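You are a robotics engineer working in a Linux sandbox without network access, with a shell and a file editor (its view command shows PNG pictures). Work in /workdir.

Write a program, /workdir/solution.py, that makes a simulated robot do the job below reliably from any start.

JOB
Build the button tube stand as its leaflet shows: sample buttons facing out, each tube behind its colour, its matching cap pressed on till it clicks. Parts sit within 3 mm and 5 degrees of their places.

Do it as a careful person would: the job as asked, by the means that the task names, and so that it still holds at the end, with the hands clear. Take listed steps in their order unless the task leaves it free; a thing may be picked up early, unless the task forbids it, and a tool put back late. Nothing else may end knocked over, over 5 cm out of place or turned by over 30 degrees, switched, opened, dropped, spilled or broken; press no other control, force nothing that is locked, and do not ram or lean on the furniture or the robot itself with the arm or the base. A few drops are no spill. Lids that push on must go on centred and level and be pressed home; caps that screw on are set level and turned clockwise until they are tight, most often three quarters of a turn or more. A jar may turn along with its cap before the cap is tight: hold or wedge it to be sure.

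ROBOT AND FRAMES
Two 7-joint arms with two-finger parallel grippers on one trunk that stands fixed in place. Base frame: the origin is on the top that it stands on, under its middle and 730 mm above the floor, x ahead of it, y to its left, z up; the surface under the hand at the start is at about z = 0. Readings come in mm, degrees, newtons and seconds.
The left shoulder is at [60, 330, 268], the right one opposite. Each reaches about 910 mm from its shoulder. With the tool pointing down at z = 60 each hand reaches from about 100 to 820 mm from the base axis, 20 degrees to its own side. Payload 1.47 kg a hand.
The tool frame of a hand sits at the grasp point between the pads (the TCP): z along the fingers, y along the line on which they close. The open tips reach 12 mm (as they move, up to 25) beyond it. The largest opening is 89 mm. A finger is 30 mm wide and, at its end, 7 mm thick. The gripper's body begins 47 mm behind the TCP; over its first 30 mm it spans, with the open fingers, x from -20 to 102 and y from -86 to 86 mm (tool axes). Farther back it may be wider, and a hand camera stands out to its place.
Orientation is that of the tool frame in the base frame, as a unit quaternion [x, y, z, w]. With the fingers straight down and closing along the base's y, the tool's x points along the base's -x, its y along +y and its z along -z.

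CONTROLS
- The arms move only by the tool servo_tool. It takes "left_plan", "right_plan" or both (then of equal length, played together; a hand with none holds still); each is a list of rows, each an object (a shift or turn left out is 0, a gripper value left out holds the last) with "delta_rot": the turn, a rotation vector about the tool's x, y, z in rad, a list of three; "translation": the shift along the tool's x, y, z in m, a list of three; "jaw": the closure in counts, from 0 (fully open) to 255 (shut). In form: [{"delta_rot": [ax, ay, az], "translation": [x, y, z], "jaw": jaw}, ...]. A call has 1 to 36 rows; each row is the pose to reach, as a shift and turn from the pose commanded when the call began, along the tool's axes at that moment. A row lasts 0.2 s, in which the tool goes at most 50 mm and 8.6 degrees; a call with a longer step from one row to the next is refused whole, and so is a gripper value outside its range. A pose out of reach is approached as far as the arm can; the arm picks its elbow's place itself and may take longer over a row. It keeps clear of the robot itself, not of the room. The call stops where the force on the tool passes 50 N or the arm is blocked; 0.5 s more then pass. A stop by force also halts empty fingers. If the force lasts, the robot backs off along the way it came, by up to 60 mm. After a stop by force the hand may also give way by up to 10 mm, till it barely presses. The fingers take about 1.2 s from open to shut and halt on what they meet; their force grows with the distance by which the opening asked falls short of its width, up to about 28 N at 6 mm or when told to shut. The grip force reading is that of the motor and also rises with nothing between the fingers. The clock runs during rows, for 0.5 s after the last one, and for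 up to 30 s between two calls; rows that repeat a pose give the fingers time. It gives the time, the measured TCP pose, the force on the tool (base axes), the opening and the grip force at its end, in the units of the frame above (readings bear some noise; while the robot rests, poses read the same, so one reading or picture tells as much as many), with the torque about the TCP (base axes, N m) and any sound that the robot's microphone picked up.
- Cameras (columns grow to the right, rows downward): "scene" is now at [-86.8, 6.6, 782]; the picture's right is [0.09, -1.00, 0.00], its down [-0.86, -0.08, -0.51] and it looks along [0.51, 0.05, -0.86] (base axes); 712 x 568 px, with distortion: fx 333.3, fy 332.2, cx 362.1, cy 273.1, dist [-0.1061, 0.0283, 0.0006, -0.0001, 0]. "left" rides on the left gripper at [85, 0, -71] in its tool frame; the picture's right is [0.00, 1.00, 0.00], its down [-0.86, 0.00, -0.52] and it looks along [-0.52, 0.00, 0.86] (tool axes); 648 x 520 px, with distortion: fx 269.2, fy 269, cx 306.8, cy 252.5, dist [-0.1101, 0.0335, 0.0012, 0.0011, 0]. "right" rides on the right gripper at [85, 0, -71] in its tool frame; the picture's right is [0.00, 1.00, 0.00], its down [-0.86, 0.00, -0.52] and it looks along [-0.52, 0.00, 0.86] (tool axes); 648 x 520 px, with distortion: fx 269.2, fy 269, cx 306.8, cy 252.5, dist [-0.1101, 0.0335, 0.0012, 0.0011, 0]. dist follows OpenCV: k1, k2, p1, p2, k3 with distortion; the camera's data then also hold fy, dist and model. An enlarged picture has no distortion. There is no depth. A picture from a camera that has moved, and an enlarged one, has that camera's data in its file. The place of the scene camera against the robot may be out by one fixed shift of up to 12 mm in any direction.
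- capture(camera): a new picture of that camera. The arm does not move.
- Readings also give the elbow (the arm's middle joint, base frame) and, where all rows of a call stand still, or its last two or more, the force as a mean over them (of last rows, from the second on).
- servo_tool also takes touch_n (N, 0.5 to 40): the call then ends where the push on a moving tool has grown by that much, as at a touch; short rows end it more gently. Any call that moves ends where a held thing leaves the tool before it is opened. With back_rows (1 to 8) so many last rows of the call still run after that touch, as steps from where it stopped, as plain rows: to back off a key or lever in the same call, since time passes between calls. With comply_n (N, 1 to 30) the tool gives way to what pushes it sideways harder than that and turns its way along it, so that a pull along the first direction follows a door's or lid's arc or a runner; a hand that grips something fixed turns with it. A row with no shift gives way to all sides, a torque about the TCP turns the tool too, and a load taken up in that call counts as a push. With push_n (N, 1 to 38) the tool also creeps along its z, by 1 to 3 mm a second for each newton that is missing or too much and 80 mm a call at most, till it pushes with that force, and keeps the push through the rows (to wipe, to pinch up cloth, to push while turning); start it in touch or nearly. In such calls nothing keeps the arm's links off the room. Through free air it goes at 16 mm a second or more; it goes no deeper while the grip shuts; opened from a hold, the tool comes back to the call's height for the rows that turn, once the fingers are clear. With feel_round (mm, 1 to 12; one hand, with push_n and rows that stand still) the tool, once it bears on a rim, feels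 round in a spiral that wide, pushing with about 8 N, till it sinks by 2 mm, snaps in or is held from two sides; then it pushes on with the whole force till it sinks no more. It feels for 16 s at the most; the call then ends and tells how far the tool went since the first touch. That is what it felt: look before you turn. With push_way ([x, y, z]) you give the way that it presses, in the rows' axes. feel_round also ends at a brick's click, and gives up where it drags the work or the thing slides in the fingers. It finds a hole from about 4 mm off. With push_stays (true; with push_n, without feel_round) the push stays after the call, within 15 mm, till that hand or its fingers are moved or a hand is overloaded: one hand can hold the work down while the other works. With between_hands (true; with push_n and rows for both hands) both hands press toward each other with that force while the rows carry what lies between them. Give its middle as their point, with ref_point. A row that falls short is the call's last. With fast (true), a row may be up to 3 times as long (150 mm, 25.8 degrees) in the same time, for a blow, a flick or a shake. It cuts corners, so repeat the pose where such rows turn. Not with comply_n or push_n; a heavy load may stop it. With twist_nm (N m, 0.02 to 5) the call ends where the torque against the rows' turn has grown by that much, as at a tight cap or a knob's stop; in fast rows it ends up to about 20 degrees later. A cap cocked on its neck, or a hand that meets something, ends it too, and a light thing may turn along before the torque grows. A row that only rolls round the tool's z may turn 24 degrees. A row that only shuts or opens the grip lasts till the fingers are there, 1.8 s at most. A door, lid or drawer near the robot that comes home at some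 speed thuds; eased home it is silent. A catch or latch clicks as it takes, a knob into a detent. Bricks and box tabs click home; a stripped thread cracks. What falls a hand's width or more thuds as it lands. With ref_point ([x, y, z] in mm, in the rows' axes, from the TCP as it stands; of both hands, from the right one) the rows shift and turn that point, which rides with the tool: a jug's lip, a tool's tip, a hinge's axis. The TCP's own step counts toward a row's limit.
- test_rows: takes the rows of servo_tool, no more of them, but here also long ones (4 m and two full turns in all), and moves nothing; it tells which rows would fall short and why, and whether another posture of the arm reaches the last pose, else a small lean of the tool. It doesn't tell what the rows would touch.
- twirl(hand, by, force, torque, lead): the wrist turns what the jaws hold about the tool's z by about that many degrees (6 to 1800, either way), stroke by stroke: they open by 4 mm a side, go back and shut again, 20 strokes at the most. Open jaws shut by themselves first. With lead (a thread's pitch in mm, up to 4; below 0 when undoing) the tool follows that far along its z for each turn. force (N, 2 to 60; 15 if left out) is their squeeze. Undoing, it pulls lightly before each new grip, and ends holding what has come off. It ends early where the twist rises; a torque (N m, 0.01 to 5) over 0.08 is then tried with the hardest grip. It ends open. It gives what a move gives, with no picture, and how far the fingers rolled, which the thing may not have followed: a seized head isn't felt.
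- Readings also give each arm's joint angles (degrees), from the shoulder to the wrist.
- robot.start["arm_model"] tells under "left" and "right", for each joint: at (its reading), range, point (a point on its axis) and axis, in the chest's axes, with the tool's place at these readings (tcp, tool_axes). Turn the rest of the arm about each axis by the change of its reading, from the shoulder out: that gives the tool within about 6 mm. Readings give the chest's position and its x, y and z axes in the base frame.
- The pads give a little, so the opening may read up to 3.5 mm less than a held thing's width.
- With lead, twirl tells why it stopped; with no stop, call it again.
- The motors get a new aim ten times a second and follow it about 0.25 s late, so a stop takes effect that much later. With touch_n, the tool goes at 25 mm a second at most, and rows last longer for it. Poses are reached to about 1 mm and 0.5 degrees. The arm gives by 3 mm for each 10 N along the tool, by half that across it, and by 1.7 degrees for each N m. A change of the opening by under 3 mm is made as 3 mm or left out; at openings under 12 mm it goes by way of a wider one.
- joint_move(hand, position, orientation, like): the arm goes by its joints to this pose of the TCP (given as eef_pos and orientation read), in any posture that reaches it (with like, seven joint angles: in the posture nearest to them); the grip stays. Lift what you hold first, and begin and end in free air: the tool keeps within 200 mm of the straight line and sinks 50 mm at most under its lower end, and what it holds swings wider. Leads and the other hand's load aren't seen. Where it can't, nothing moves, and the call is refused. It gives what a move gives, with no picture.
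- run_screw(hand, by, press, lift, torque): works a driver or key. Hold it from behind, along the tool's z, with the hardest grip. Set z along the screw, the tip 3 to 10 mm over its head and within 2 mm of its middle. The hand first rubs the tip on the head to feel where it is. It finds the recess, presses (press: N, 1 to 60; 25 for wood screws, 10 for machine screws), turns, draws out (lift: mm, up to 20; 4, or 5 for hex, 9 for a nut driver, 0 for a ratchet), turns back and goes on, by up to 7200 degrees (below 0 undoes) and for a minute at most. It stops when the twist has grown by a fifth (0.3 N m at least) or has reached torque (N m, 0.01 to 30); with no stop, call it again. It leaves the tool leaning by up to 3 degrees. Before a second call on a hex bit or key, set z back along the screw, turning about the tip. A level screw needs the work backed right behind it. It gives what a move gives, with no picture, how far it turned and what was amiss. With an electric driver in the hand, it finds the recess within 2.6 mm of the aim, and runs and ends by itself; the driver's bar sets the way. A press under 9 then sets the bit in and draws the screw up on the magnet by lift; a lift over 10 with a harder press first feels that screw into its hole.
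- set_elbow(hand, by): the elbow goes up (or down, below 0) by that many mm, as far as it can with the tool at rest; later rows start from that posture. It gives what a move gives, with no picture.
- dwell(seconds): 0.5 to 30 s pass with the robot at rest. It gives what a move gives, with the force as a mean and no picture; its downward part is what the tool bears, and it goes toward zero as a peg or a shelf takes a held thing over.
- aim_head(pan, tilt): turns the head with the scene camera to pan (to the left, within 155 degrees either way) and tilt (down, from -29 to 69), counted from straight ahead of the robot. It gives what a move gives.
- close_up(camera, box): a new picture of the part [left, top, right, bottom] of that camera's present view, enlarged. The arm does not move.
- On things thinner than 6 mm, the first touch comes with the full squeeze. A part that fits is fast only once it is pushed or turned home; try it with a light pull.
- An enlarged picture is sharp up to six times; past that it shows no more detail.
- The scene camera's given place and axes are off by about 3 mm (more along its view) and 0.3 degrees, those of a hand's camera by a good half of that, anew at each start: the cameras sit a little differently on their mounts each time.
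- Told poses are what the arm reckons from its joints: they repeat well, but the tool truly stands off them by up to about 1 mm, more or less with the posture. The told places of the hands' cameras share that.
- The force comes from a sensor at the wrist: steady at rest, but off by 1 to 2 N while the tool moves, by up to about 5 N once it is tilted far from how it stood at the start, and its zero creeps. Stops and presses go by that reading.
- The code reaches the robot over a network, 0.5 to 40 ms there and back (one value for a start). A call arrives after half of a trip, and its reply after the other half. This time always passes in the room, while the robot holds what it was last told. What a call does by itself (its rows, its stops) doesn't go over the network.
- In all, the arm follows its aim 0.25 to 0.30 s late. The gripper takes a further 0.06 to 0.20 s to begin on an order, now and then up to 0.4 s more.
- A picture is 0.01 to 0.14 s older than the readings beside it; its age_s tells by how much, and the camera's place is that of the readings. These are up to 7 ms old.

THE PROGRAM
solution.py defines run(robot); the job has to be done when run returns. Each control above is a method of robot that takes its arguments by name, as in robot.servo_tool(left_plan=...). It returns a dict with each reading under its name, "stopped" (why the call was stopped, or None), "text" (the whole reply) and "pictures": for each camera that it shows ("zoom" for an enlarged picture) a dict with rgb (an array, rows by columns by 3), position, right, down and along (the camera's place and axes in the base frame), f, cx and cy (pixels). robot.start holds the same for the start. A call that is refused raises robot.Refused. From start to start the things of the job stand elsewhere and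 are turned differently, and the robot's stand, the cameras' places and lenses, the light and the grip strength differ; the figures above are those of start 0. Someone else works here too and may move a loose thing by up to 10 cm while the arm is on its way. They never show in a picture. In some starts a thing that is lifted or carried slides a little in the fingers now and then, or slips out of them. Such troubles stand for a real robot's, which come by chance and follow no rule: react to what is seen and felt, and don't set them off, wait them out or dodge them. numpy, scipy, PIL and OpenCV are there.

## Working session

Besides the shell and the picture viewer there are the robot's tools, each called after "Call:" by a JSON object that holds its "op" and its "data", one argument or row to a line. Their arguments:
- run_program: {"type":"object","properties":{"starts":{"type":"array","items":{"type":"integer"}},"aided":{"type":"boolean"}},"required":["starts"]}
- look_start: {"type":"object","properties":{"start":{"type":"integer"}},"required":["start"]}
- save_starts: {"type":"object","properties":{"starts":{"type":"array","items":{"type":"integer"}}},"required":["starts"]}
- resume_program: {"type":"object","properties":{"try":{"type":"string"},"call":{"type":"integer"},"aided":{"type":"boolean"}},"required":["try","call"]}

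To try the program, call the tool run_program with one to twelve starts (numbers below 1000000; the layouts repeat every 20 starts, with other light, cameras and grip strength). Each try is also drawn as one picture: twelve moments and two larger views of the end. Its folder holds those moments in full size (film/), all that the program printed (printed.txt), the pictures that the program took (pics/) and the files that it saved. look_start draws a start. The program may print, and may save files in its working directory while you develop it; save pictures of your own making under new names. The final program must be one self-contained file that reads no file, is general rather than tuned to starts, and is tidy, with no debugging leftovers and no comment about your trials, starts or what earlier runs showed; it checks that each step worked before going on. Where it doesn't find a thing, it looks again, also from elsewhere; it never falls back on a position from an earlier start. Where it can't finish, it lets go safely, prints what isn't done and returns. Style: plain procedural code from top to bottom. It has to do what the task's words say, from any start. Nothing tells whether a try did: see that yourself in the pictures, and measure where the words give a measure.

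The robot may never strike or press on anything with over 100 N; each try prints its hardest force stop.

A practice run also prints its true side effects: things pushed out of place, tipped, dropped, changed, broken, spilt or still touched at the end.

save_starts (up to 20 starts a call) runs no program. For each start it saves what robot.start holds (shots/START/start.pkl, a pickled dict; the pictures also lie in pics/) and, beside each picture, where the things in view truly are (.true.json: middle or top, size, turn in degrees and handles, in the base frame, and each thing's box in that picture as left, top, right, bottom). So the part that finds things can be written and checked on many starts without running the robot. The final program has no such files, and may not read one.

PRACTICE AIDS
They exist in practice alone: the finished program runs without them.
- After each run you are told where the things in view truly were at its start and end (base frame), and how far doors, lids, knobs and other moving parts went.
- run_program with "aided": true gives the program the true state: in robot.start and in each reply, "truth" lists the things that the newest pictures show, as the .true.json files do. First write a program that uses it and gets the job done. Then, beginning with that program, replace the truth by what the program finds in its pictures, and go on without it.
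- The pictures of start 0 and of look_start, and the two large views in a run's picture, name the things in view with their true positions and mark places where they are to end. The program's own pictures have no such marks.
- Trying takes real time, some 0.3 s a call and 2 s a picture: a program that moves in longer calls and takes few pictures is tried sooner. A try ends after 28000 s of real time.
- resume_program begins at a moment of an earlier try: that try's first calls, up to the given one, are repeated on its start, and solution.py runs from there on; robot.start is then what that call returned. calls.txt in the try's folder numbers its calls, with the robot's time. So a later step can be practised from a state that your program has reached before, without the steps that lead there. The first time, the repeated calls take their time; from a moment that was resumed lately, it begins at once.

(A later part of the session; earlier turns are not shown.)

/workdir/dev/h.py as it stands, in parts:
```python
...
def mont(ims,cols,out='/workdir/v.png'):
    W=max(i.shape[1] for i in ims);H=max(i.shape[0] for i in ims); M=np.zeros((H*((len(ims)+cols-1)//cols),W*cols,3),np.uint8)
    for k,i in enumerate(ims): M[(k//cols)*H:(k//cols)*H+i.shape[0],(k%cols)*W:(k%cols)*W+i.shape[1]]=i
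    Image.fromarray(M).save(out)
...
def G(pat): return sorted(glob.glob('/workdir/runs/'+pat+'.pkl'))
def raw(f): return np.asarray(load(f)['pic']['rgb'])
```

Call:
{"op": "run_program", "data": {
  "starts": [19,23,25,30],
  "aided": true
}}

```text
start 19: the program ran to its end; ended at 312 s after 138 calls; force stops 1, the hardest at 50 N; side effects: none; picture: runs/017_start19/film.png
truly, at the start (base frame, mm): holed plate middle [355.0, 0.0, 26.0], turned -90.0 degrees; sample strip middle [438.0, 0.0, 31.0], turned -90.0 degrees; end piece middle [220.0, 245.0, 45.0], turned -90.0 degrees; end piece middle [220.0, -245.0, 45.0], turned -90.0 degrees; orange button tube middle [365.0, 295.0, 54.0], turned -90.0 degrees; pink button tube middle [300.0, 225.0, 54.0], turned -90.0 degrees; purple button tube middle [430.0, 295.0, 54.0], turned -90.0 degrees; blue button tube middle [300.0, 365.0, 54.0], turned -90.0 degrees; teal button tube middle [382.0, 379.0, 54.0], turned -146.0 degrees; white button tube middle [300.0, 295.0, 54.0], turned -90.0 degrees; black button tube middle [365.0, 225.0, 54.0], turned -90.0 degrees; orange tube cap middle [300.0, -295.0, 19.0], turned -90.0 degrees; pink tube cap middle [365.0, -365.0, 19.0], turned -90.0 degrees; purple tube cap middle [381.0, -215.0, 19.0], turned 171.0 degrees; blue tube cap middle [449.0, -278.0, 19.0], turned -117.0 degrees; teal tube cap middle [300.0, -225.0, 19.0], turned -90.0 degrees
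truly, at the end (base frame, mm): holed plate middle [355.0, 0.0, 26.0], turned -90.0 degrees; sample strip middle [438.0, 0.0, 31.0], turned -90.0 degrees; end piece middle [249.0, 152.0, 56.0], turned -90.0 degrees; end piece middle [220.0, -245.0, 45.0], turned -90.0 degrees; orange button tube middle [365.0, 295.0, 54.0], turned -90.0 degrees; pink button tube middle [300.0, 225.0, 54.0], turned -90.0 degrees; purple button tube middle [430.0, 295.0, 54.0], turned -90.0 degrees; blue button tube middle [300.0, 365.0, 54.0], turned -90.0 degrees; teal button tube middle [382.0, 379.0, 54.0], turned -146.0 degrees; white button tube middle [300.0, 295.0, 54.0], turned -90.0 degrees; black button tube middle [365.0, 225.0, 54.0], turned -90.0 degrees; orange tube cap middle [300.0, -295.0, 19.0], turned -90.0 degrees; pink tube cap middle [365.0, -365.0, 19.0], turned -90.0 degrees; purple tube cap middle [381.0, -215.0, 19.0], turned 171.0 degrees; blue tube cap middle [449.0, -278.0, 19.0], turned -117.0 degrees; teal tube cap middle [300.0, -225.0, 19.0], turned -90.0 degrees
The end piece slipped out
Not done: end piece, end piece, holed plate, sample strip, blue tube, purple tube, pink tube, orange tube, black tube, white tube, teal tube, blue cap, purple cap, pink cap, orange cap, black cap, white cap, teal cap

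start 23: the program ran to its end; ended at 439 s after 219 calls; force stops 0; side effects: none; picture: runs/017_start23/film.png
truly, at the start (base frame, mm): holed plate middle [355.0, 0.0, 26.0], turned -90.0 degrees; sample strip middle [438.0, 0.0, 31.0], turned -90.0 degrees; end piece middle [220.0, 245.0, 45.0], turned -90.0 degrees; end piece middle [220.0, -245.0, 45.0], turned -90.0 degrees; orange button tube middle [365.0, 295.0, 54.0], turned -90.0 degrees; pink button tube middle [300.0, 225.0, 54.0], turned -90.0 degrees; purple button tube middle [430.0, 295.0, 54.0], turned -90.0 degrees; blue button tube middle [300.0, 365.0, 54.0], turned -90.0 degrees; teal button tube middle [365.0, 365.0, 54.0], turned -90.0 degrees; white button tube middle [300.0, 295.0, 54.0], turned -90.0 degrees; black button tube middle [365.0, 225.0, 54.0], turned -90.0 degrees; orange tube cap middle [300.0, -295.0, 19.0], turned -90.0 degrees; pink tube cap middle [365.0, -365.0, 19.0], turned -90.0 degrees; purple tube cap middle [365.0, -225.0, 19.0], turned -90.0 degrees; blue tube cap middle [430.0, -295.0, 19.0], turned -90.0 degrees; teal tube cap middle [286.0, -207.0, 19.0], turned -18.0 degrees
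truly, at the end (base frame, mm): holed plate middle [323.0, 6.0, 26.0], turned -92.0 degrees; sample strip middle [438.0, 0.0, 31.0], turned -90.0 degrees; end piece middle [252.0, 153.0, 56.0], turned 90.0 degrees; end piece middle [252.0, -153.0, 56.0], turned -90.0 degrees; orange button tube middle [365.0, 295.0, 54.0], turned -90.0 degrees; pink button tube middle [299.0, 225.0, 54.0], turned -95.0 degrees; purple button tube middle [430.0, 295.0, 54.0], turned -90.0 degrees; blue button tube middle [300.0, 365.0, 54.0], turned -90.0 degrees; teal button tube middle [365.0, 365.0, 54.0], turned -90.0 degrees; white button tube middle [300.0, 295.0, 54.0], turned -90.0 degrees; black button tube middle [365.0, 225.0, 54.0], turned -90.0 degrees; orange tube cap middle [300.0, -295.0, 19.0], turned -90.0 degrees; pink tube cap middle [365.0, -365.0, 19.0], turned -90.0 degrees; purple tube cap middle [365.0, -225.0, 19.0], turned -90.0 degrees; blue tube cap middle [430.0, -295.0, 19.0], turned -90.0 degrees; teal tube cap middle [286.0, -207.0, 19.0], turned -18.0 degrees
The end piece slipped out
The end piece slipped out
The holed plate slipped out
Not done: holed plate, sample strip, blue tube, purple tube, pink tube, orange tube, black tube, white tube, teal tube, blue cap, purple cap, pink cap, orange cap, black cap, white cap, teal cap

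start 25: the program ran to its end; ended at 313 s after 142 calls; force stops 0; side effects: none; picture: runs/017_start25/film.png
truly, at the start (base frame, mm): holed plate middle [405.0, 50.0, 26.0], turned -90.0 degrees; sample strip middle [488.0, 50.0, 31.0], turned -90.0 degrees; end piece middle [270.0, 295.0, 45.0], turned -90.0 degrees; end piece middle [270.0, -195.0, 45.0], turned -90.0 degrees; orange button tube middle [415.0, 345.0, 54.0], turned -90.0 degrees; pink button tube middle [350.0, 275.0, 54.0], turned -90.0 degrees; purple button tube middle [480.0, 345.0, 54.0], turned -90.0 degrees; blue button tube middle [350.0, 415.0, 54.0], turned -90.0 degrees; teal button tube middle [415.0, 415.0, 54.0], turned -90.0 degrees; white button tube middle [350.0, 345.0, 54.0], turned -90.0 degrees; black button tube middle [415.0, 275.0, 54.0], turned -90.0 degrees; orange tube cap middle [364.0, -242.0, 19.0], turned -116.0 degrees; pink tube cap middle [415.0, -315.0, 19.0], turned -90.0 degrees; purple tube cap middle [415.0, -175.0, 19.0], turned -90.0 degrees; blue tube cap middle [470.0, -234.0, 19.0], turned 103.0 degrees; teal tube cap middle [350.0, -175.0, 19.0], turned -90.0 degrees
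truly, at the end (base frame, mm): holed plate middle [405.0, 50.0, 26.0], turned -90.0 degrees; sample strip middle [487.0, 50.0, 31.0], turned -90.0 degrees; end piece middle [270.0, 295.0, 45.0], turned -90.0 degrees; end piece middle [329.0, -143.0, 35.0], turned -89.0 degrees; orange button tube middle [415.0, 345.0, 54.0], turned -90.0 degrees; pink button tube middle [350.0, 275.0, 54.0], turned -90.0 degrees; purple button tube middle [480.0, 345.0, 54.0], turned -90.0 degrees; blue button tube middle [350.0, 415.0, 54.0], turned -90.0 degrees; teal button tube middle [415.0, 415.0, 54.0], turned -90.0 degrees; white button tube middle [350.0, 345.0, 54.0], turned -90.0 degrees; black button tube middle [415.0, 275.0, 54.0], turned -90.0 degrees; orange tube cap middle [364.0, -242.0, 19.0], turned -116.0 degrees; pink tube cap middle [415.0, -315.0, 19.0], turned -90.0 degrees; purple tube cap middle [415.0, -175.0, 19.0], turned -90.0 degrees; blue tube cap middle [470.0, -234.0, 19.0], turned 103.0 degrees; teal tube cap middle [350.0, -175.0, 19.0], turned -90.0 degrees
The end piece slipped out
solution.py:1271: UserWarning: Gimbal lock detected. Setting third angle to zero since it is not possible to uniquely determine all angles.
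  try: after(r,*a,**k)
solution.py:1275: UserWarning: Gimbal lock detected. Setting third angle to zero since it is not possible to uniquely determine all angles.
  _wrap('search',lambda r,part,*a,**k:_p('   search',part.name,f'merit {r[1]:.2f}',None if r[0] is None else (r[0][:3,3],_e(r[0])),_err(part,r[0])))
solution.py:1276: UserWarning: Gimbal lock detected. Setting third angle to zero since it is not possible to uniquely determine all angles.
  _wrap('track',lambda r,part,parts,views,*a,**k:_p('   track',part.name,*(('!! None',) if r is None else (f'sup {support(model(part.kind),r,views,solids_of(parts,part)):.2f} moved',(r-part.pose)[:3,3],_err(part,r)))))
Not done: end piece, end piece, holed plate, sample strip, blue tube, purple tube, pink tube, orange tube, black tube, white tube, teal tube, blue cap, purple cap, pink cap, orange cap, black cap, white cap, teal cap

start 30: the program ran to its end; ended at 254 s after 121 calls; force stops 0; side effects: none; picture: runs/017_start30/film.png
truly, at the start (base frame, mm): holed plate middle [405.0, -100.0, 26.0], turned -90.0 degrees; sample strip middle [488.0, -100.0, 31.0], turned -90.0 degrees; end piece middle [270.0, 145.0, 45.0], turned -90.0 degrees; end piece middle [270.0, -345.0, 45.0], turned -90.0 degrees; orange button tube middle [415.0, 195.0, 54.0], turned -90.0 degrees; pink button tube middle [350.0, 125.0, 54.0], turned -90.0 degrees; purple button tube middle [480.0, 195.0, 54.0], turned -90.0 degrees; blue button tube middle [350.0, 265.0, 54.0], turned -90.0 degrees; teal button tube middle [415.0, 265.0, 54.0], turned -90.0 degrees; white button tube middle [350.0, 195.0, 54.0], turned -90.0 degrees; black button tube middle [415.0, 125.0, 54.0], turned -90.0 degrees;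 orange tube cap middle [359.0, -390.0, 19.0], turned -33.0 degrees; pink tube cap middle [415.0, -465.0, 19.0], turned -90.0 degrees; purple tube cap middle [415.0, -325.0, 19.0], turned -90.0 degrees; blue tube cap middle [480.0, -395.0, 19.0], turned -90.0 degrees; teal tube cap middle [350.0, -325.0, 19.0], turned -90.0 degrees
truly, at the end (base frame, mm): holed plate middle [405.0, -100.0, 26.0], turned -90.0 degrees; sample strip middle [488.0, -100.0, 31.0], turned -90.0 degrees; end piece middle [269.0, 85.0, 32.0], turned -90.0 degrees; end piece middle [270.0, -345.0, 45.0], turned -90.0 degrees; orange button tube middle [415.0, 195.0, 54.0], turned -90.0 degrees; pink button tube middle [350.0, 125.0, 54.0], turned -90.0 degrees; purple button tube middle [480.0, 195.0, 54.0], turned -90.0 degrees; blue button tube middle [350.0, 265.0, 54.0], turned -90.0 degrees; teal button tube middle [415.0, 265.0, 54.0], turned -90.0 degrees; white button tube middle [350.0, 195.0, 54.0], turned -90.0 degrees; black button tube middle [415.0, 125.0, 54.0], turned -90.0 degrees; orange tube cap middle [359.0, -390.0, 19.0], turned -33.0 degrees; pink tube cap middle [415.0, -465.0, 19.0], turned -90.0 degrees; purple tube cap middle [415.0, -325.0, 19.0], turned -90.0 degrees; blue tube cap middle [480.0, -395.0, 19.0], turned -90.0 degrees; teal tube cap middle [350.0, -325.0, 19.0], turned -90.0 degrees
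The end piece slipped out
Not done: end piece, end piece, holed plate, sample strip, blue tube, purple tube, pink tube, orange tube, black tube, white tube, teal tube, blue cap, purple cap, pink cap, orange cap, black cap, white cap, teal cap
```

```bash
cd /workdir; cat > dev/lg.sh <<'EOF'
#!/bin/bash
# short log: from first drop/slip on
sed -n '/^== /,$p' $1/log.txt | grep -v "^  [0-9]" | grep -v "^   pic" | sed 's/array//g; s/  */ /g' | cut -c1-170
EOF
chmod +x dev/lg.sh; for s in 19 23 25 30; do echo "#### $s"; dev/lg.sh runs/017_start$s | grep -v "track base\|found_in_seat\|!! take\|!! relocate"; done
```

```text
#### 19
== end piece
 track end piece sup 0.93 moved [1.08 1.22 0. ] err [ 0.63 0.61 -0.5 ] yaw 0.29 tilt 0.0/0
 !! DROP end piece row 2
 PRINT The end piece slipped out
 !! set_in end piece False
 check end piece False err [ 31.81 -92.35 11. ] yaw 0.31 tilt 0.0/0
 search end piece merit 0.51 (([212.71, 186.9 , 43.05]), ([ 0.01, 0.22, -0.98])) err [ 0.71 -0.1 -1.95] yaw 0.02 tilt 0.2/0
 track end piece sup 0.84 moved [-0.98 0.2 0. ] err [-0.27 0.1 -1.95] yaw -0.20 tilt 0.2/0
 hold end piece [-0.46 -0. 30.6 ] err [-0.96 0.81 -1.2 ] yaw 0.23 tilt 0.4/0
 RIM end_piece
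 !! set_in end piece False
 check end piece False err [0.75 0.58 0. ] yaw 0.52 tilt 0.0/0
 search end piece merit 0.59 (([445.72, -22.04, 62.79]), ([ 37.18, -1.3 , -90.48])) err [ 196.72 -174.04 6.79] yaw 89.52 tilt 37.2/0
 track end piece !! None
 !! pick end piece False
 search end piece merit 0.46 (([ 497.36, -130.42, 71.08]), ([-157.27, 76.93, 113.31])) err [277.36 114.58 26.08] yaw -66.69 tilt 102.0/0
 track end piece !! None
 !! pick end piece False
 search end piece merit 0.55 (([ 507.82, -133.49, 70.52]), ([14.61, 1.22, 90.26])) err [287.82 111.51 25.52] yaw -89.74 tilt 14.7/0
 !! pick end piece False
 search end piece merit 0.54 (([ 528.53, -150.74, 37.61]), ([ 19.79, 59.9 , 108.08])) err [308.53 94.26 -7.39] yaw -71.92 tilt 61.8/0
 !! pick end piece False
 search end piece merit 0.48 (([494.24, -82.88, 43.59]), ([18.67, 9.02, 93.05])) err [274.24 162.12 -1.41] yaw -86.95 tilt 20.7/0
 PRINT Not done: end piece, end piece, holed plate, sample strip, blue tube, purple tube, pink tube, orange tube, black tube, white tube, teal tube, blue cap, purple cap,
#### 23
== end piece
 track end piece sup 0.89 moved [ 0.46 -0.35 -0. ] err [ 0.17 -0.49 -0.5 ] yaw 0.44 tilt 0.0/0
 !! DROP end piece row 0
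 PRINT The end piece slipped out
 !! set_in end piece False
 check end piece False err [ 32.51 -92.35 11. ] yaw -0.05 tilt 0.0/0
 search end piece merit 0.54 (([219.75, 211.18, 21.16]), ([104.84, 0.27, 0.22])) err [-0.25 -0.82 -1.84] yaw 0.22 tilt 104.8/104
 track end piece sup 0.62 moved [ 0.46 -1.18 0. ] err [ 0.21 -2.01 -1.84] yaw -0.02 tilt 104.8/104
 hold end piece [-14.26 -0. 16.53] err [-0.56 0.37 0.29] yaw 0.16 tilt 45.0/44
 !! hand_over True
 hold end piece [ 0.51 -0.01 30.86] err [-0.17 -0.06 1.44] yaw 0.16 tilt 0.4/0
 check end piece True err [-0.07 -0.08 -0. ] yaw 0.17 tilt 0.0/0
== end piece
 track end piece sup 0.93 moved [ 0.47 0.49 -0. ] err [ 0.5 0.24 -0.5 ] yaw 0.13 tilt 0.0/0
 !! DROP end piece row 2
 PRINT The end piece slipped out
 !! set_in end piece False
 check end piece False err [32.82 91.93 11. ] yaw 0.17 tilt 0.0/0
 search end piece merit 0.53 (([ 214.89, -190.28, 44.5 ]), ([-0. , -0. , 0.31])) err [ 0.89 -1.28 -0.5 ] yaw 0.31 tilt 0.0/0
 track end piece sup 0.93 moved [-0.74 1.46 -0. ] err [ 0.14 0.18 -0.5 ] yaw 0.32 tilt 0.0/0
 hold end piece [-0.28 -0.01 31.08] err [-0.11 -0.08 0.02] yaw 0.27 tilt 0.4/0
 check end piece True err [0.73 0.39 0. ] yaw 0.23 tilt 0.0/0
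== holed plate
 track holed plate sup 0.89 moved [-0.42 -0.08 -0. ] err [-0.31 -0.11 -0. ] yaw 0.02 tilt 0.0/0
 !! DROP holed plate row 1
 PRINT The holed plate slipped out
 !! set_in holed plate False
 check holed plate False err [-102.88 0.39 52. ] yaw 0.23 tilt 0.0/0
 search holed plate merit 0.71 (([323.56, 5.57, 26. ]), ([-0. , -0. , -2.02])) err [ 0.56 -0.43 0. ] yaw -0.02 tilt 0.0/0
 track holed plate sup 0.94 moved [-0.22 0.58 -0. ] err [0.34 0.15 0. ] yaw -0.12 tilt 0.0/0
 !! pick holed plate False
 search holed plate merit 0.71 (([323.58, 5.57, 26. ]), ([ 0. , 0. , 178.01])) err [ 0.58 -0.43 0. ] yaw 0.01 tilt 0.0/0
 track holed plate sup 0.94 moved [-0.4 -0.49 -0. ] err [ 0.18 -0.92 -0. ] yaw -0.30 tilt 0.0/0
 !! pick holed plate False
 search holed plate merit 0.71 (([323.62, 5.51, 26. ]), ([-0., -0., -2.])) err [ 0.62 -0.49 0. ] yaw -0.00 tilt 0.0/0
 track holed plate sup 0.93 moved [-0.2 0.69 -0. ] err [ 0.43 0.2 -0. ] yaw -0.08 tilt 0.0/0
 !! pick holed plate False
 search holed plate merit 0.72 (([323.62, 5.55, 26. ]), ([ 0., 0., 178.])) err [ 0.62 -0.45 -0. ] yaw 0.00 tilt 0.0/0
 track holed plate sup 0.91 moved [-0.72 -0.32 -0. ] err [-0.1 -0.76 -0. ] yaw -0.29 tilt 0.0/0
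 !! pick holed plate False
 search holed plate merit 0.71 (([323.69, 5.56, 26. ]), ([-0. , -0. , -1.99])) err [ 0.69 -0.44 -0. ] yaw 0.01 tilt 0.0/0
 track holed plate sup 0.94 moved [-0.45 0.36 0. ] err [ 0.24 -0.08 -0. ] yaw -0.12 tilt 0.0/0
 !! pick holed plate False
 search holed plate merit 0.70 (([323.63, 5.56, 26. ]), ([ 0. , 0. , 178.01])) err [ 0.63 -0.44 -0. ] yaw 0.01 tilt 0.0/0
 PRINT Not done: holed plate, sample strip, blue tube, purple tube, pink tube, orange tube, black tube, white tube, teal tube, blue cap, purple cap, pink cap, orange cap,
#### 25
== end piece
 track end piece sup 0.94 moved [-0.05 0.99 0. ] err [-0.28 0.37 -0.5 ] yaw -0.11 tilt 0.0/0
 !! DROP end piece row 2
 PRINT The end piece slipped out
 !! set_in end piece False
 check end piece False err [31.54 91.53 11. ] yaw 0.07 tilt 0.0/0
 search end piece merit 0.59 (([ 329.34, -143.73, 35. ]), ([-0.46, 90. , 0. ])) err [ 0.34 -0.73 0. ] yaw -1.00 tilt 90.0/90
 track end piece sup 0.88 moved [-0.56 0.78 -0. ] err [-0.22 0.05 -0. ] yaw -1.00 tilt 90.0/90
 !! pick end piece False
 search end piece merit 0.54 (([ 329.03, -143.66, 35. ]), ([-0.65, 90. , 0. ])) err [ 0.03 -0.66 0. ] yaw -1.00 tilt 90.0/90
 track end piece sup 0.89 moved [-0.67 0.72 0. ] err [-0.64 0.06 0. ] yaw -1.00 tilt 90.0/90
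 !! pick end piece False
 search end piece merit 0.58 (([519.87, -15.84, 30.41]), ([101.84, -49.63, 165.33])) err [190.87 127.16 -4.59] yaw -15.67 tilt 97.6/90
 !! pick end piece False
 search end piece merit 0.60 (([ 329.06, -143.98, 35. ]), ([-0.77, 90. , 0. ])) err [ 0.06 -0.98 0. ] yaw -1.00 tilt 90.0/90
 track end piece sup 0.89 moved [-0.36 0.9 -0. ] err [-0.3 -0.08 0. ] yaw -1.00 tilt 90.0/90
 !! pick end piece False
 search end piece merit 0.55 (([ 328.88, -143.66, 35. ]), ([-0.33, 90. , 0. ])) err [-0.12 -0.66 0. ] yaw -1.00 tilt 90.0/90
 track end piece sup 0.88 moved [-0.33 0.63 -0. ] err [-0.45 -0.03 0. ] yaw -1.00 tilt 90.0/90
 !! pick end piece False
 search end piece merit 0.57 (([514.74, -9.46, 35.57]), ([120. , 43.81, 40.35])) err [185.74 133.54 0.57] yaw 39.35 tilt 111.2/90
 PRINT Not done: end piece, end piece, holed plate, sample strip, blue tube, purple tube, pink tube, orange tube, black tube, white tube, teal tube, blue cap, purple cap,
#### 30
== end piece
 track end piece sup 0.93 moved [ 0.34 -0.31 -0. ] err [ 0.08 -0.1 -0.5 ] yaw 0.40 tilt 0.0/0
 !! DROP end piece row 1
 PRINT The end piece slipped out
 !! set_in end piece False
 check end piece False err [ 32.12 -91.11 11. ] yaw 0.09 tilt 0.0/0
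 search end piece merit 0.33 (([271.7 , 107.69, 44.72]), ([7.88, 2.11, 2.42])) err [ 2.7 22.69 12.72] yaw 2.42 tilt 8.2/58
 search end piece merit 0.48 (([520. , -69.65, 88.39]), ([-89.31, 78.36, 0.89])) err [ 251. -154.65 56.39] yaw 0.89 tilt 89.9/58
 track end piece !! None
 !! pick end piece False
 search end piece merit 0.53 (([ 544.72, -211.49, 60.7 ]), ([ 7.03, 3.61, 90.5 ])) err [274.72 133.51 15.7 ] yaw -89.50 tilt 7.9/0
 track end piece !! None
 !! pick end piece False
 search end piece merit 0.54 (([ 546.06, -223.81, 74.01]), ([ -6.75, 1.31, -90.13])) err [276.06 121.19 29.01] yaw 89.87 tilt 6.9/0
 track end piece !! None
 !! pick end piece False
 search end piece merit 0.54 (([ 573.04, -135.48, 40.09]), ([ 0.93, 2.83, 89.84])) err [303.04 209.52 -4.91] yaw 89.84 tilt 3.0/0
 !! pick end piece False
 search end piece merit 0.50 (([ 545.66, -157.26, 65.25]), ([ 119.82, 82.07, -149.81])) err [275.66 187.74 20.25] yaw 30.19 tilt 93.9/0
 track end piece !! None
 !! pick end piece False
 search end piece merit 0.48 (([ 573.91, -135.85, 44.5 ]), ([ -0. , -0. , -90.08])) err [303.91 209.15 -0.5 ] yaw 89.92 tilt 0.0/0
 PRINT Not done: end piece, end piece, holed plate, sample strip, blue tube, purple tube, pink tube, orange tube, black tube, white tube, teal tube, blue cap, purple cap,
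```

```bash
cd /workdir && sed -n '/search end piece merit 0.51/,/search end piece merit 0.59/p' runs/017_start19/log.txt | cut -c1-230 | head -42; grep -n "passe\|50 N\|blocked" runs/017_start19/log.txt | cut -c1-260; echo; sed -n '/search end piece merit 0.59/,/pick end piece False/p' runs/017_start25/log.txt | cut -c1-230 | head -14;  sed -n '/search holed plate merit 0.71/,/pick holed/p' runs/017_start23/log.txt | cut -c1-230 | head -14
```

```text
   search end piece merit 0.51 (array([212.71, 186.9 ,  43.05]), array([ 0.01,  0.22, -0.98])) err [ 0.71 -0.1  -1.95] yaw 0.02 tilt 0.2/0
   !! relocate end piece True
   !! found_in_seat end piece False
  43 r 97.6 joint at [212.8 186.4 205.6] hd 179.0 ln 0.1 F [0.0, 0.0, 0.0] w 88.9 J [ 69  14   5 103  -1  63  76]   
  44 r 98.8 servo at [213.  186.5 154.9] hd 179.0 ln 0.3 F [-0.2, 0.2, -0.4] w 40.5 J [ 71  17   2 107  -1  56  75]   
  45 r 101.2 servo at [212.9 186.6 109.5] hd 179.0 ln 0.4 F [-0.4, -0.1, -0.3] w 40.5 J [ 71  21   2 110  -1  49  75] {'touch_n': 6}  
   pic 46 013_end_piece_pick_right
   track end piece sup 0.84 moved [-0.98  0.2   0.  ] err [-0.27  0.1  -1.95] yaw -0.20 tilt 0.2/0
  47 r 102.3 servo at [211.9 186.6 108.7] hd 179.0 ln 0.4 F [-0.4, -0.2, 0.1] w 40.5 J [ 71  21   2 110  -1  49  75]   
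  48 r 104.3 servo at [212.2 187.2  73.7] hd 179.0 ln 0.4 F [-0.3, -0.1, 0.0] w 40.5 J [ 71  24   3 112  -1  44  75] {'touch_n': 6}  
  49 r 105.8 servo at [212.2 187.3  73.8] hd 179.0 ln 0.4 F [-0.1, -0.3, -0.1] w 12.1 J [ 71  24   3 112  -1  44  75]   
  50 r 107.0 servo at [211.3 186.6 116.7] hd 178.5 ln 0.3 F [-0.1, 0.0, 0.0] w 12.1 J [ 71  20   3 110  -1  50  76]   
  51 r 108.0 servo at [209.6 152.9 116.4] hd 180.2 ln 0.3 F [-0.2, 0.0, -0.4] w 12.1 J [ 70  15   3 118  -1  48  73]   
   pic 52 014_end_piece_set_in_right
   hold end piece [-0.46 -0.   30.6 ] err [-0.96  0.81 -1.2 ] yaw 0.23 tilt 0.4/0
   track base sup 0.95 moved [1.1  1.11 0.  ] no truth
  53 r 109.3 servo at [253.5 153.9 116.5] hd 180.1 ln 0.1 F [-0.1, -0.2, -0.6] w 12.1 J [ 66  17   2 114  -1  48  69]   
  54 r 111.0 servo at [253.7 154.1  97.6] hd 180.1 ln 0.4 F [-0.3, -0.1, 0.6] w 12.1 J [ 66  19   2 115  -1  45  69] {'touch_n': 5} stopped in row 2 (right hand): the force on the tool changed by as muc 
  55 r 112.2 servo at [253.8 153.9  97.6] hd 180.1 ln 0.4 F [-0.5, -0.6, 0.6] w 12.1 J [ 66  19   2 115  -1  45  69] {'touch_n': 12} stopped in row 1 (right hand): the force on the tool changed by as muc 
  56 r 119.2 servo at [249.1 152.1  84.4] hd 180.2 ln 0.6 F [-0.5, -0.2, 1.0] w 12.1 J [ 66  20   3 117   0  43  69] {'push_n': 8, 'feel_round': 4} stopped in row 2 (right hand): it sank and bears again, or is held fro 
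   RIM end_piece
  57 r 120.3 servo at [249.1 152.1  84.2] hd 180.2 ln 0.6 F [-0.3, 0.0, 0.1] w 26.0 J [ 66  20   3 117   0  44  69]   
  58 r 121.5 servo at [249.3 151.6 129. ] hd 180.2 ln 0.6 F [-0.2, -0.3, -0.4] w 26.0 J [ 66  16   3 115   0  50  68]   
   pic 59 015_end_piece_set_in_right
   track base sup 0.96 moved [-1.69 -1.28 -0.  ] no truth
   !! set_in end piece False
   check end piece False err [0.75 0.58 0.  ] yaw 0.52 tilt 0.0/0
  60 r 123.1 servo at [249.  151.4 205.4] hd 180.1 ln 0.6 F [-0.6, -0.3, -0.3] w 26.0 J [ 65  10   4 108   0  61  68]   
  61 r 127.5 joint at [ 300.  -450.2  330.4] hd 269.8 ln 0.2 F [-0.4, 0.1, -0.3] w 26.0 J [ -27  -42    0  135    0   86 -117]   
  62 l 131.6 joint at [279.3  -1.  219.6] hd 180.1 ln 0.1 F [0.1, 0.4, -0.6] w 88.9 J [ 54 -13   2 132   0  61  56]   
  63 l 132.4 servo at [279.5  -0.8 219.6] hd 180.0 ln 0.1 F [0.2, 0.4, -0.5] w 88.9 J [ 54 -13   2 132   1  61  56]   
   pic 64 016_end_piece_build_in_left
   track base sup 0.94 moved [-1.02 -0.96  0.  ] no truth
  65 l 136.8 joint at [300.1 449.9 329.8] hd 90.0 ln 0.3 F [0.3, 0.0, -0.6] w 88.9 J [ -27  -42    0  135    0   86 -117]   
  66 r 141.2 joint at [270.1 262.6 260. ] hd 180.2 ln 0.2 F [-0.4, -0.3, 0.0] w 26.0 J [69 33  2 66 -1 81 71]   
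  67 r 143.3 servo at [270.3 262.5 260.1] hd 179.9 ln 0.3 F [-0.5, -0.5, 0.1] w 88.4 J [69 33  2 66 -1 81 71]   
   pic 68 017_end_piece_relocate_right
  69 r 145.9 servo at [270.4  42.8 260.5] hd 179.9 ln 0.1 F [-0.2, -0.3, 0.2] w 88.4 J [ 61  -9   0 121   0  68  61]   
   pic 70 018_end_piece_relocate_right
  71 r 151.0 joint at [ 300.2 -450.4  329.5] hd 270.2 ln 0.2 F [-0.6, -0.5, 0.0] w 88.4 J [ -27  -42    0  135    0   86 -117]   
   pic 72 019_end_piece_relocate_scene
   search end piece merit 0.59 (array([445.72, -22.04,  62.79]), array([ 37.18,  -1.3 , -90.48])) err [ 196.72 -174.04    6.79] yaw 89.52 tilt 37.2/0
164:  108 r 242.0 servo at [ 525.7 -130.6  165.8] hd 90.2 ln 14.6 F [-0.1, -0.3, -0.2] w 46.4 J [ 16  22   6  98   2  75 111]  stopped in row 3 (right hand): the force on the tool passed its limit  

   search end piece merit 0.59 (array([ 329.34, -143.73,   35.  ]), array([-0.46, 90.  ,  0.  ])) err [ 0.34 -0.73  0.  ] yaw -1.00 tilt 90.0/90
   !! relocate end piece True
   !! found_in_seat end piece False
  43 r 96.4 joint at [ 315.  -143.9  205.1] hd 0.3 ln 0.1 F [-0.4, 0.2, -0.2] w 88.8 J [  37  -29    0  148    0   61 -144]   
  44 r 97.8 servo at [ 314.7 -144.6  155.1] hd 0.5 ln 0.0 F [-0.2, 0.4, -0.3] w 25.5 J [  37  -25   -1  154    0   51 -144]   
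  45 r 101.7 servo at [ 315.8 -143.5   69.9] hd 0.5 ln 0.0 F [-0.3, 0.0, -0.4] w 25.5 J [  37  -12   -1  159    0   32 -144] {'touch_n': 6}  
   pic 46 013_end_piece_pick_right
   track end piece sup 0.88 moved [-0.56  0.78 -0.  ] err [-0.22  0.05 -0.  ] yaw -1.00 tilt 90.0/90
  47 r 102.7 servo at [ 314.6 -142.9   70. ] hd 1.0 ln 0.0 F [0.2, 0.1, -0.3] w 25.5 J [  37  -12   -1  160    0   32 -144]   
  48 r 104.5 servo at [ 314.7 -143.2   50. ] hd 0.9 ln 0.0 F [-0.4, -0.2, 0.3] w 25.5 J [  37   -8   -1  160    0   27 -145] {'touch_n': 6} stopped in row 1 (right hand): the force on the tool changed by as muc 
  49 r 105.2 servo at [ 314.9 -143.2   70.4] hd 0.9 ln 0.2 F [-0.3, 0.1, -0.2] w 25.5 J [  37  -12   -1  160    0   32 -144]   
   !! pick end piece False
   search holed plate merit 0.71 (array([323.56,   5.57,  26.  ]), array([-0.  , -0.  , -2.02])) err [ 0.56 -0.43  0.  ] yaw -0.02 tilt 0.0/0
   !! relocate holed plate True
   !! found_in_seat holed plate False
  135 l 261.7 joint at [323.4   5.1 204.7] hd 88.1 ln 0.2 F [0.0, 0.1, 0.1] w 87.7 J [ 49  -8   2 130   0  58 -41]   
  136 l 262.7 servo at [324.1   5.2 154.1] hd 88.1 ln 0.4 F [0.0, 0.0, -0.1] w 67.5 J [ 49  -4   2 134   0  50 -41]   
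  137 l 266.5 servo at [323.3   5.2  74. ] hd 88.1 ln 0.2 F [-0.1, -0.3, 0.2] w 67.5 J [ 48   6   3 139  -1  36 -40] {'touch_n': 6}  
   pic 138 032_holed_plate_pick_left
   track holed plate sup 0.94 moved [-0.22  0.58 -0.  ] err [0.34 0.15 0.  ] yaw -0.12 tilt 0.0/0
  139 l 267.6 servo at [323.5   6.1  74.3] hd 88.1 ln 0.2 F [0.0, -0.3, 0.1] w 67.5 J [ 48   5   3 139  -1  36 -40]   
  140 l 269.4 servo at [323.6   6.5  52.2] hd 87.6 ln 0.4 F [-0.1, -0.2, 1.5] w 68.0 J [ 48   8   3 140   0  32 -41] {'touch_n': 6} stopped in row 1 (left hand): the force on the tool changed by as much 
  141 l 270.2 servo at [323.    5.4  73.6] hd 88.1 ln 0.1 F [-0.1, -0.3, 0.3] w 67.5 J [ 48   6   3 139  -1  35 -40]   
   !! pick holed plate False
   search holed plate merit 0.71 (array([323.58,   5.57,  26.  ]), array([  0.  ,   0.  , 178.01])) err [ 0.58 -0.43  0.  ] yaw 0.01 tilt 0.0/0
   !! relocate holed plate True
```

```bash
cd /workdir/dev && cat > t21.py <<'EOF'
from h import *
ims=[]
for s in (19,23,25,30):
    F=G(f'017_start{s}/*relocate*'); 
    k={19:3,23:6,25:0,30:0}[s]
    for f in F[k:k+3]: ims.append(cv2.resize(raw(f),(520,416)))
mont(ims,3)
EOF
python t21.py
```

```text
(no output)
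```

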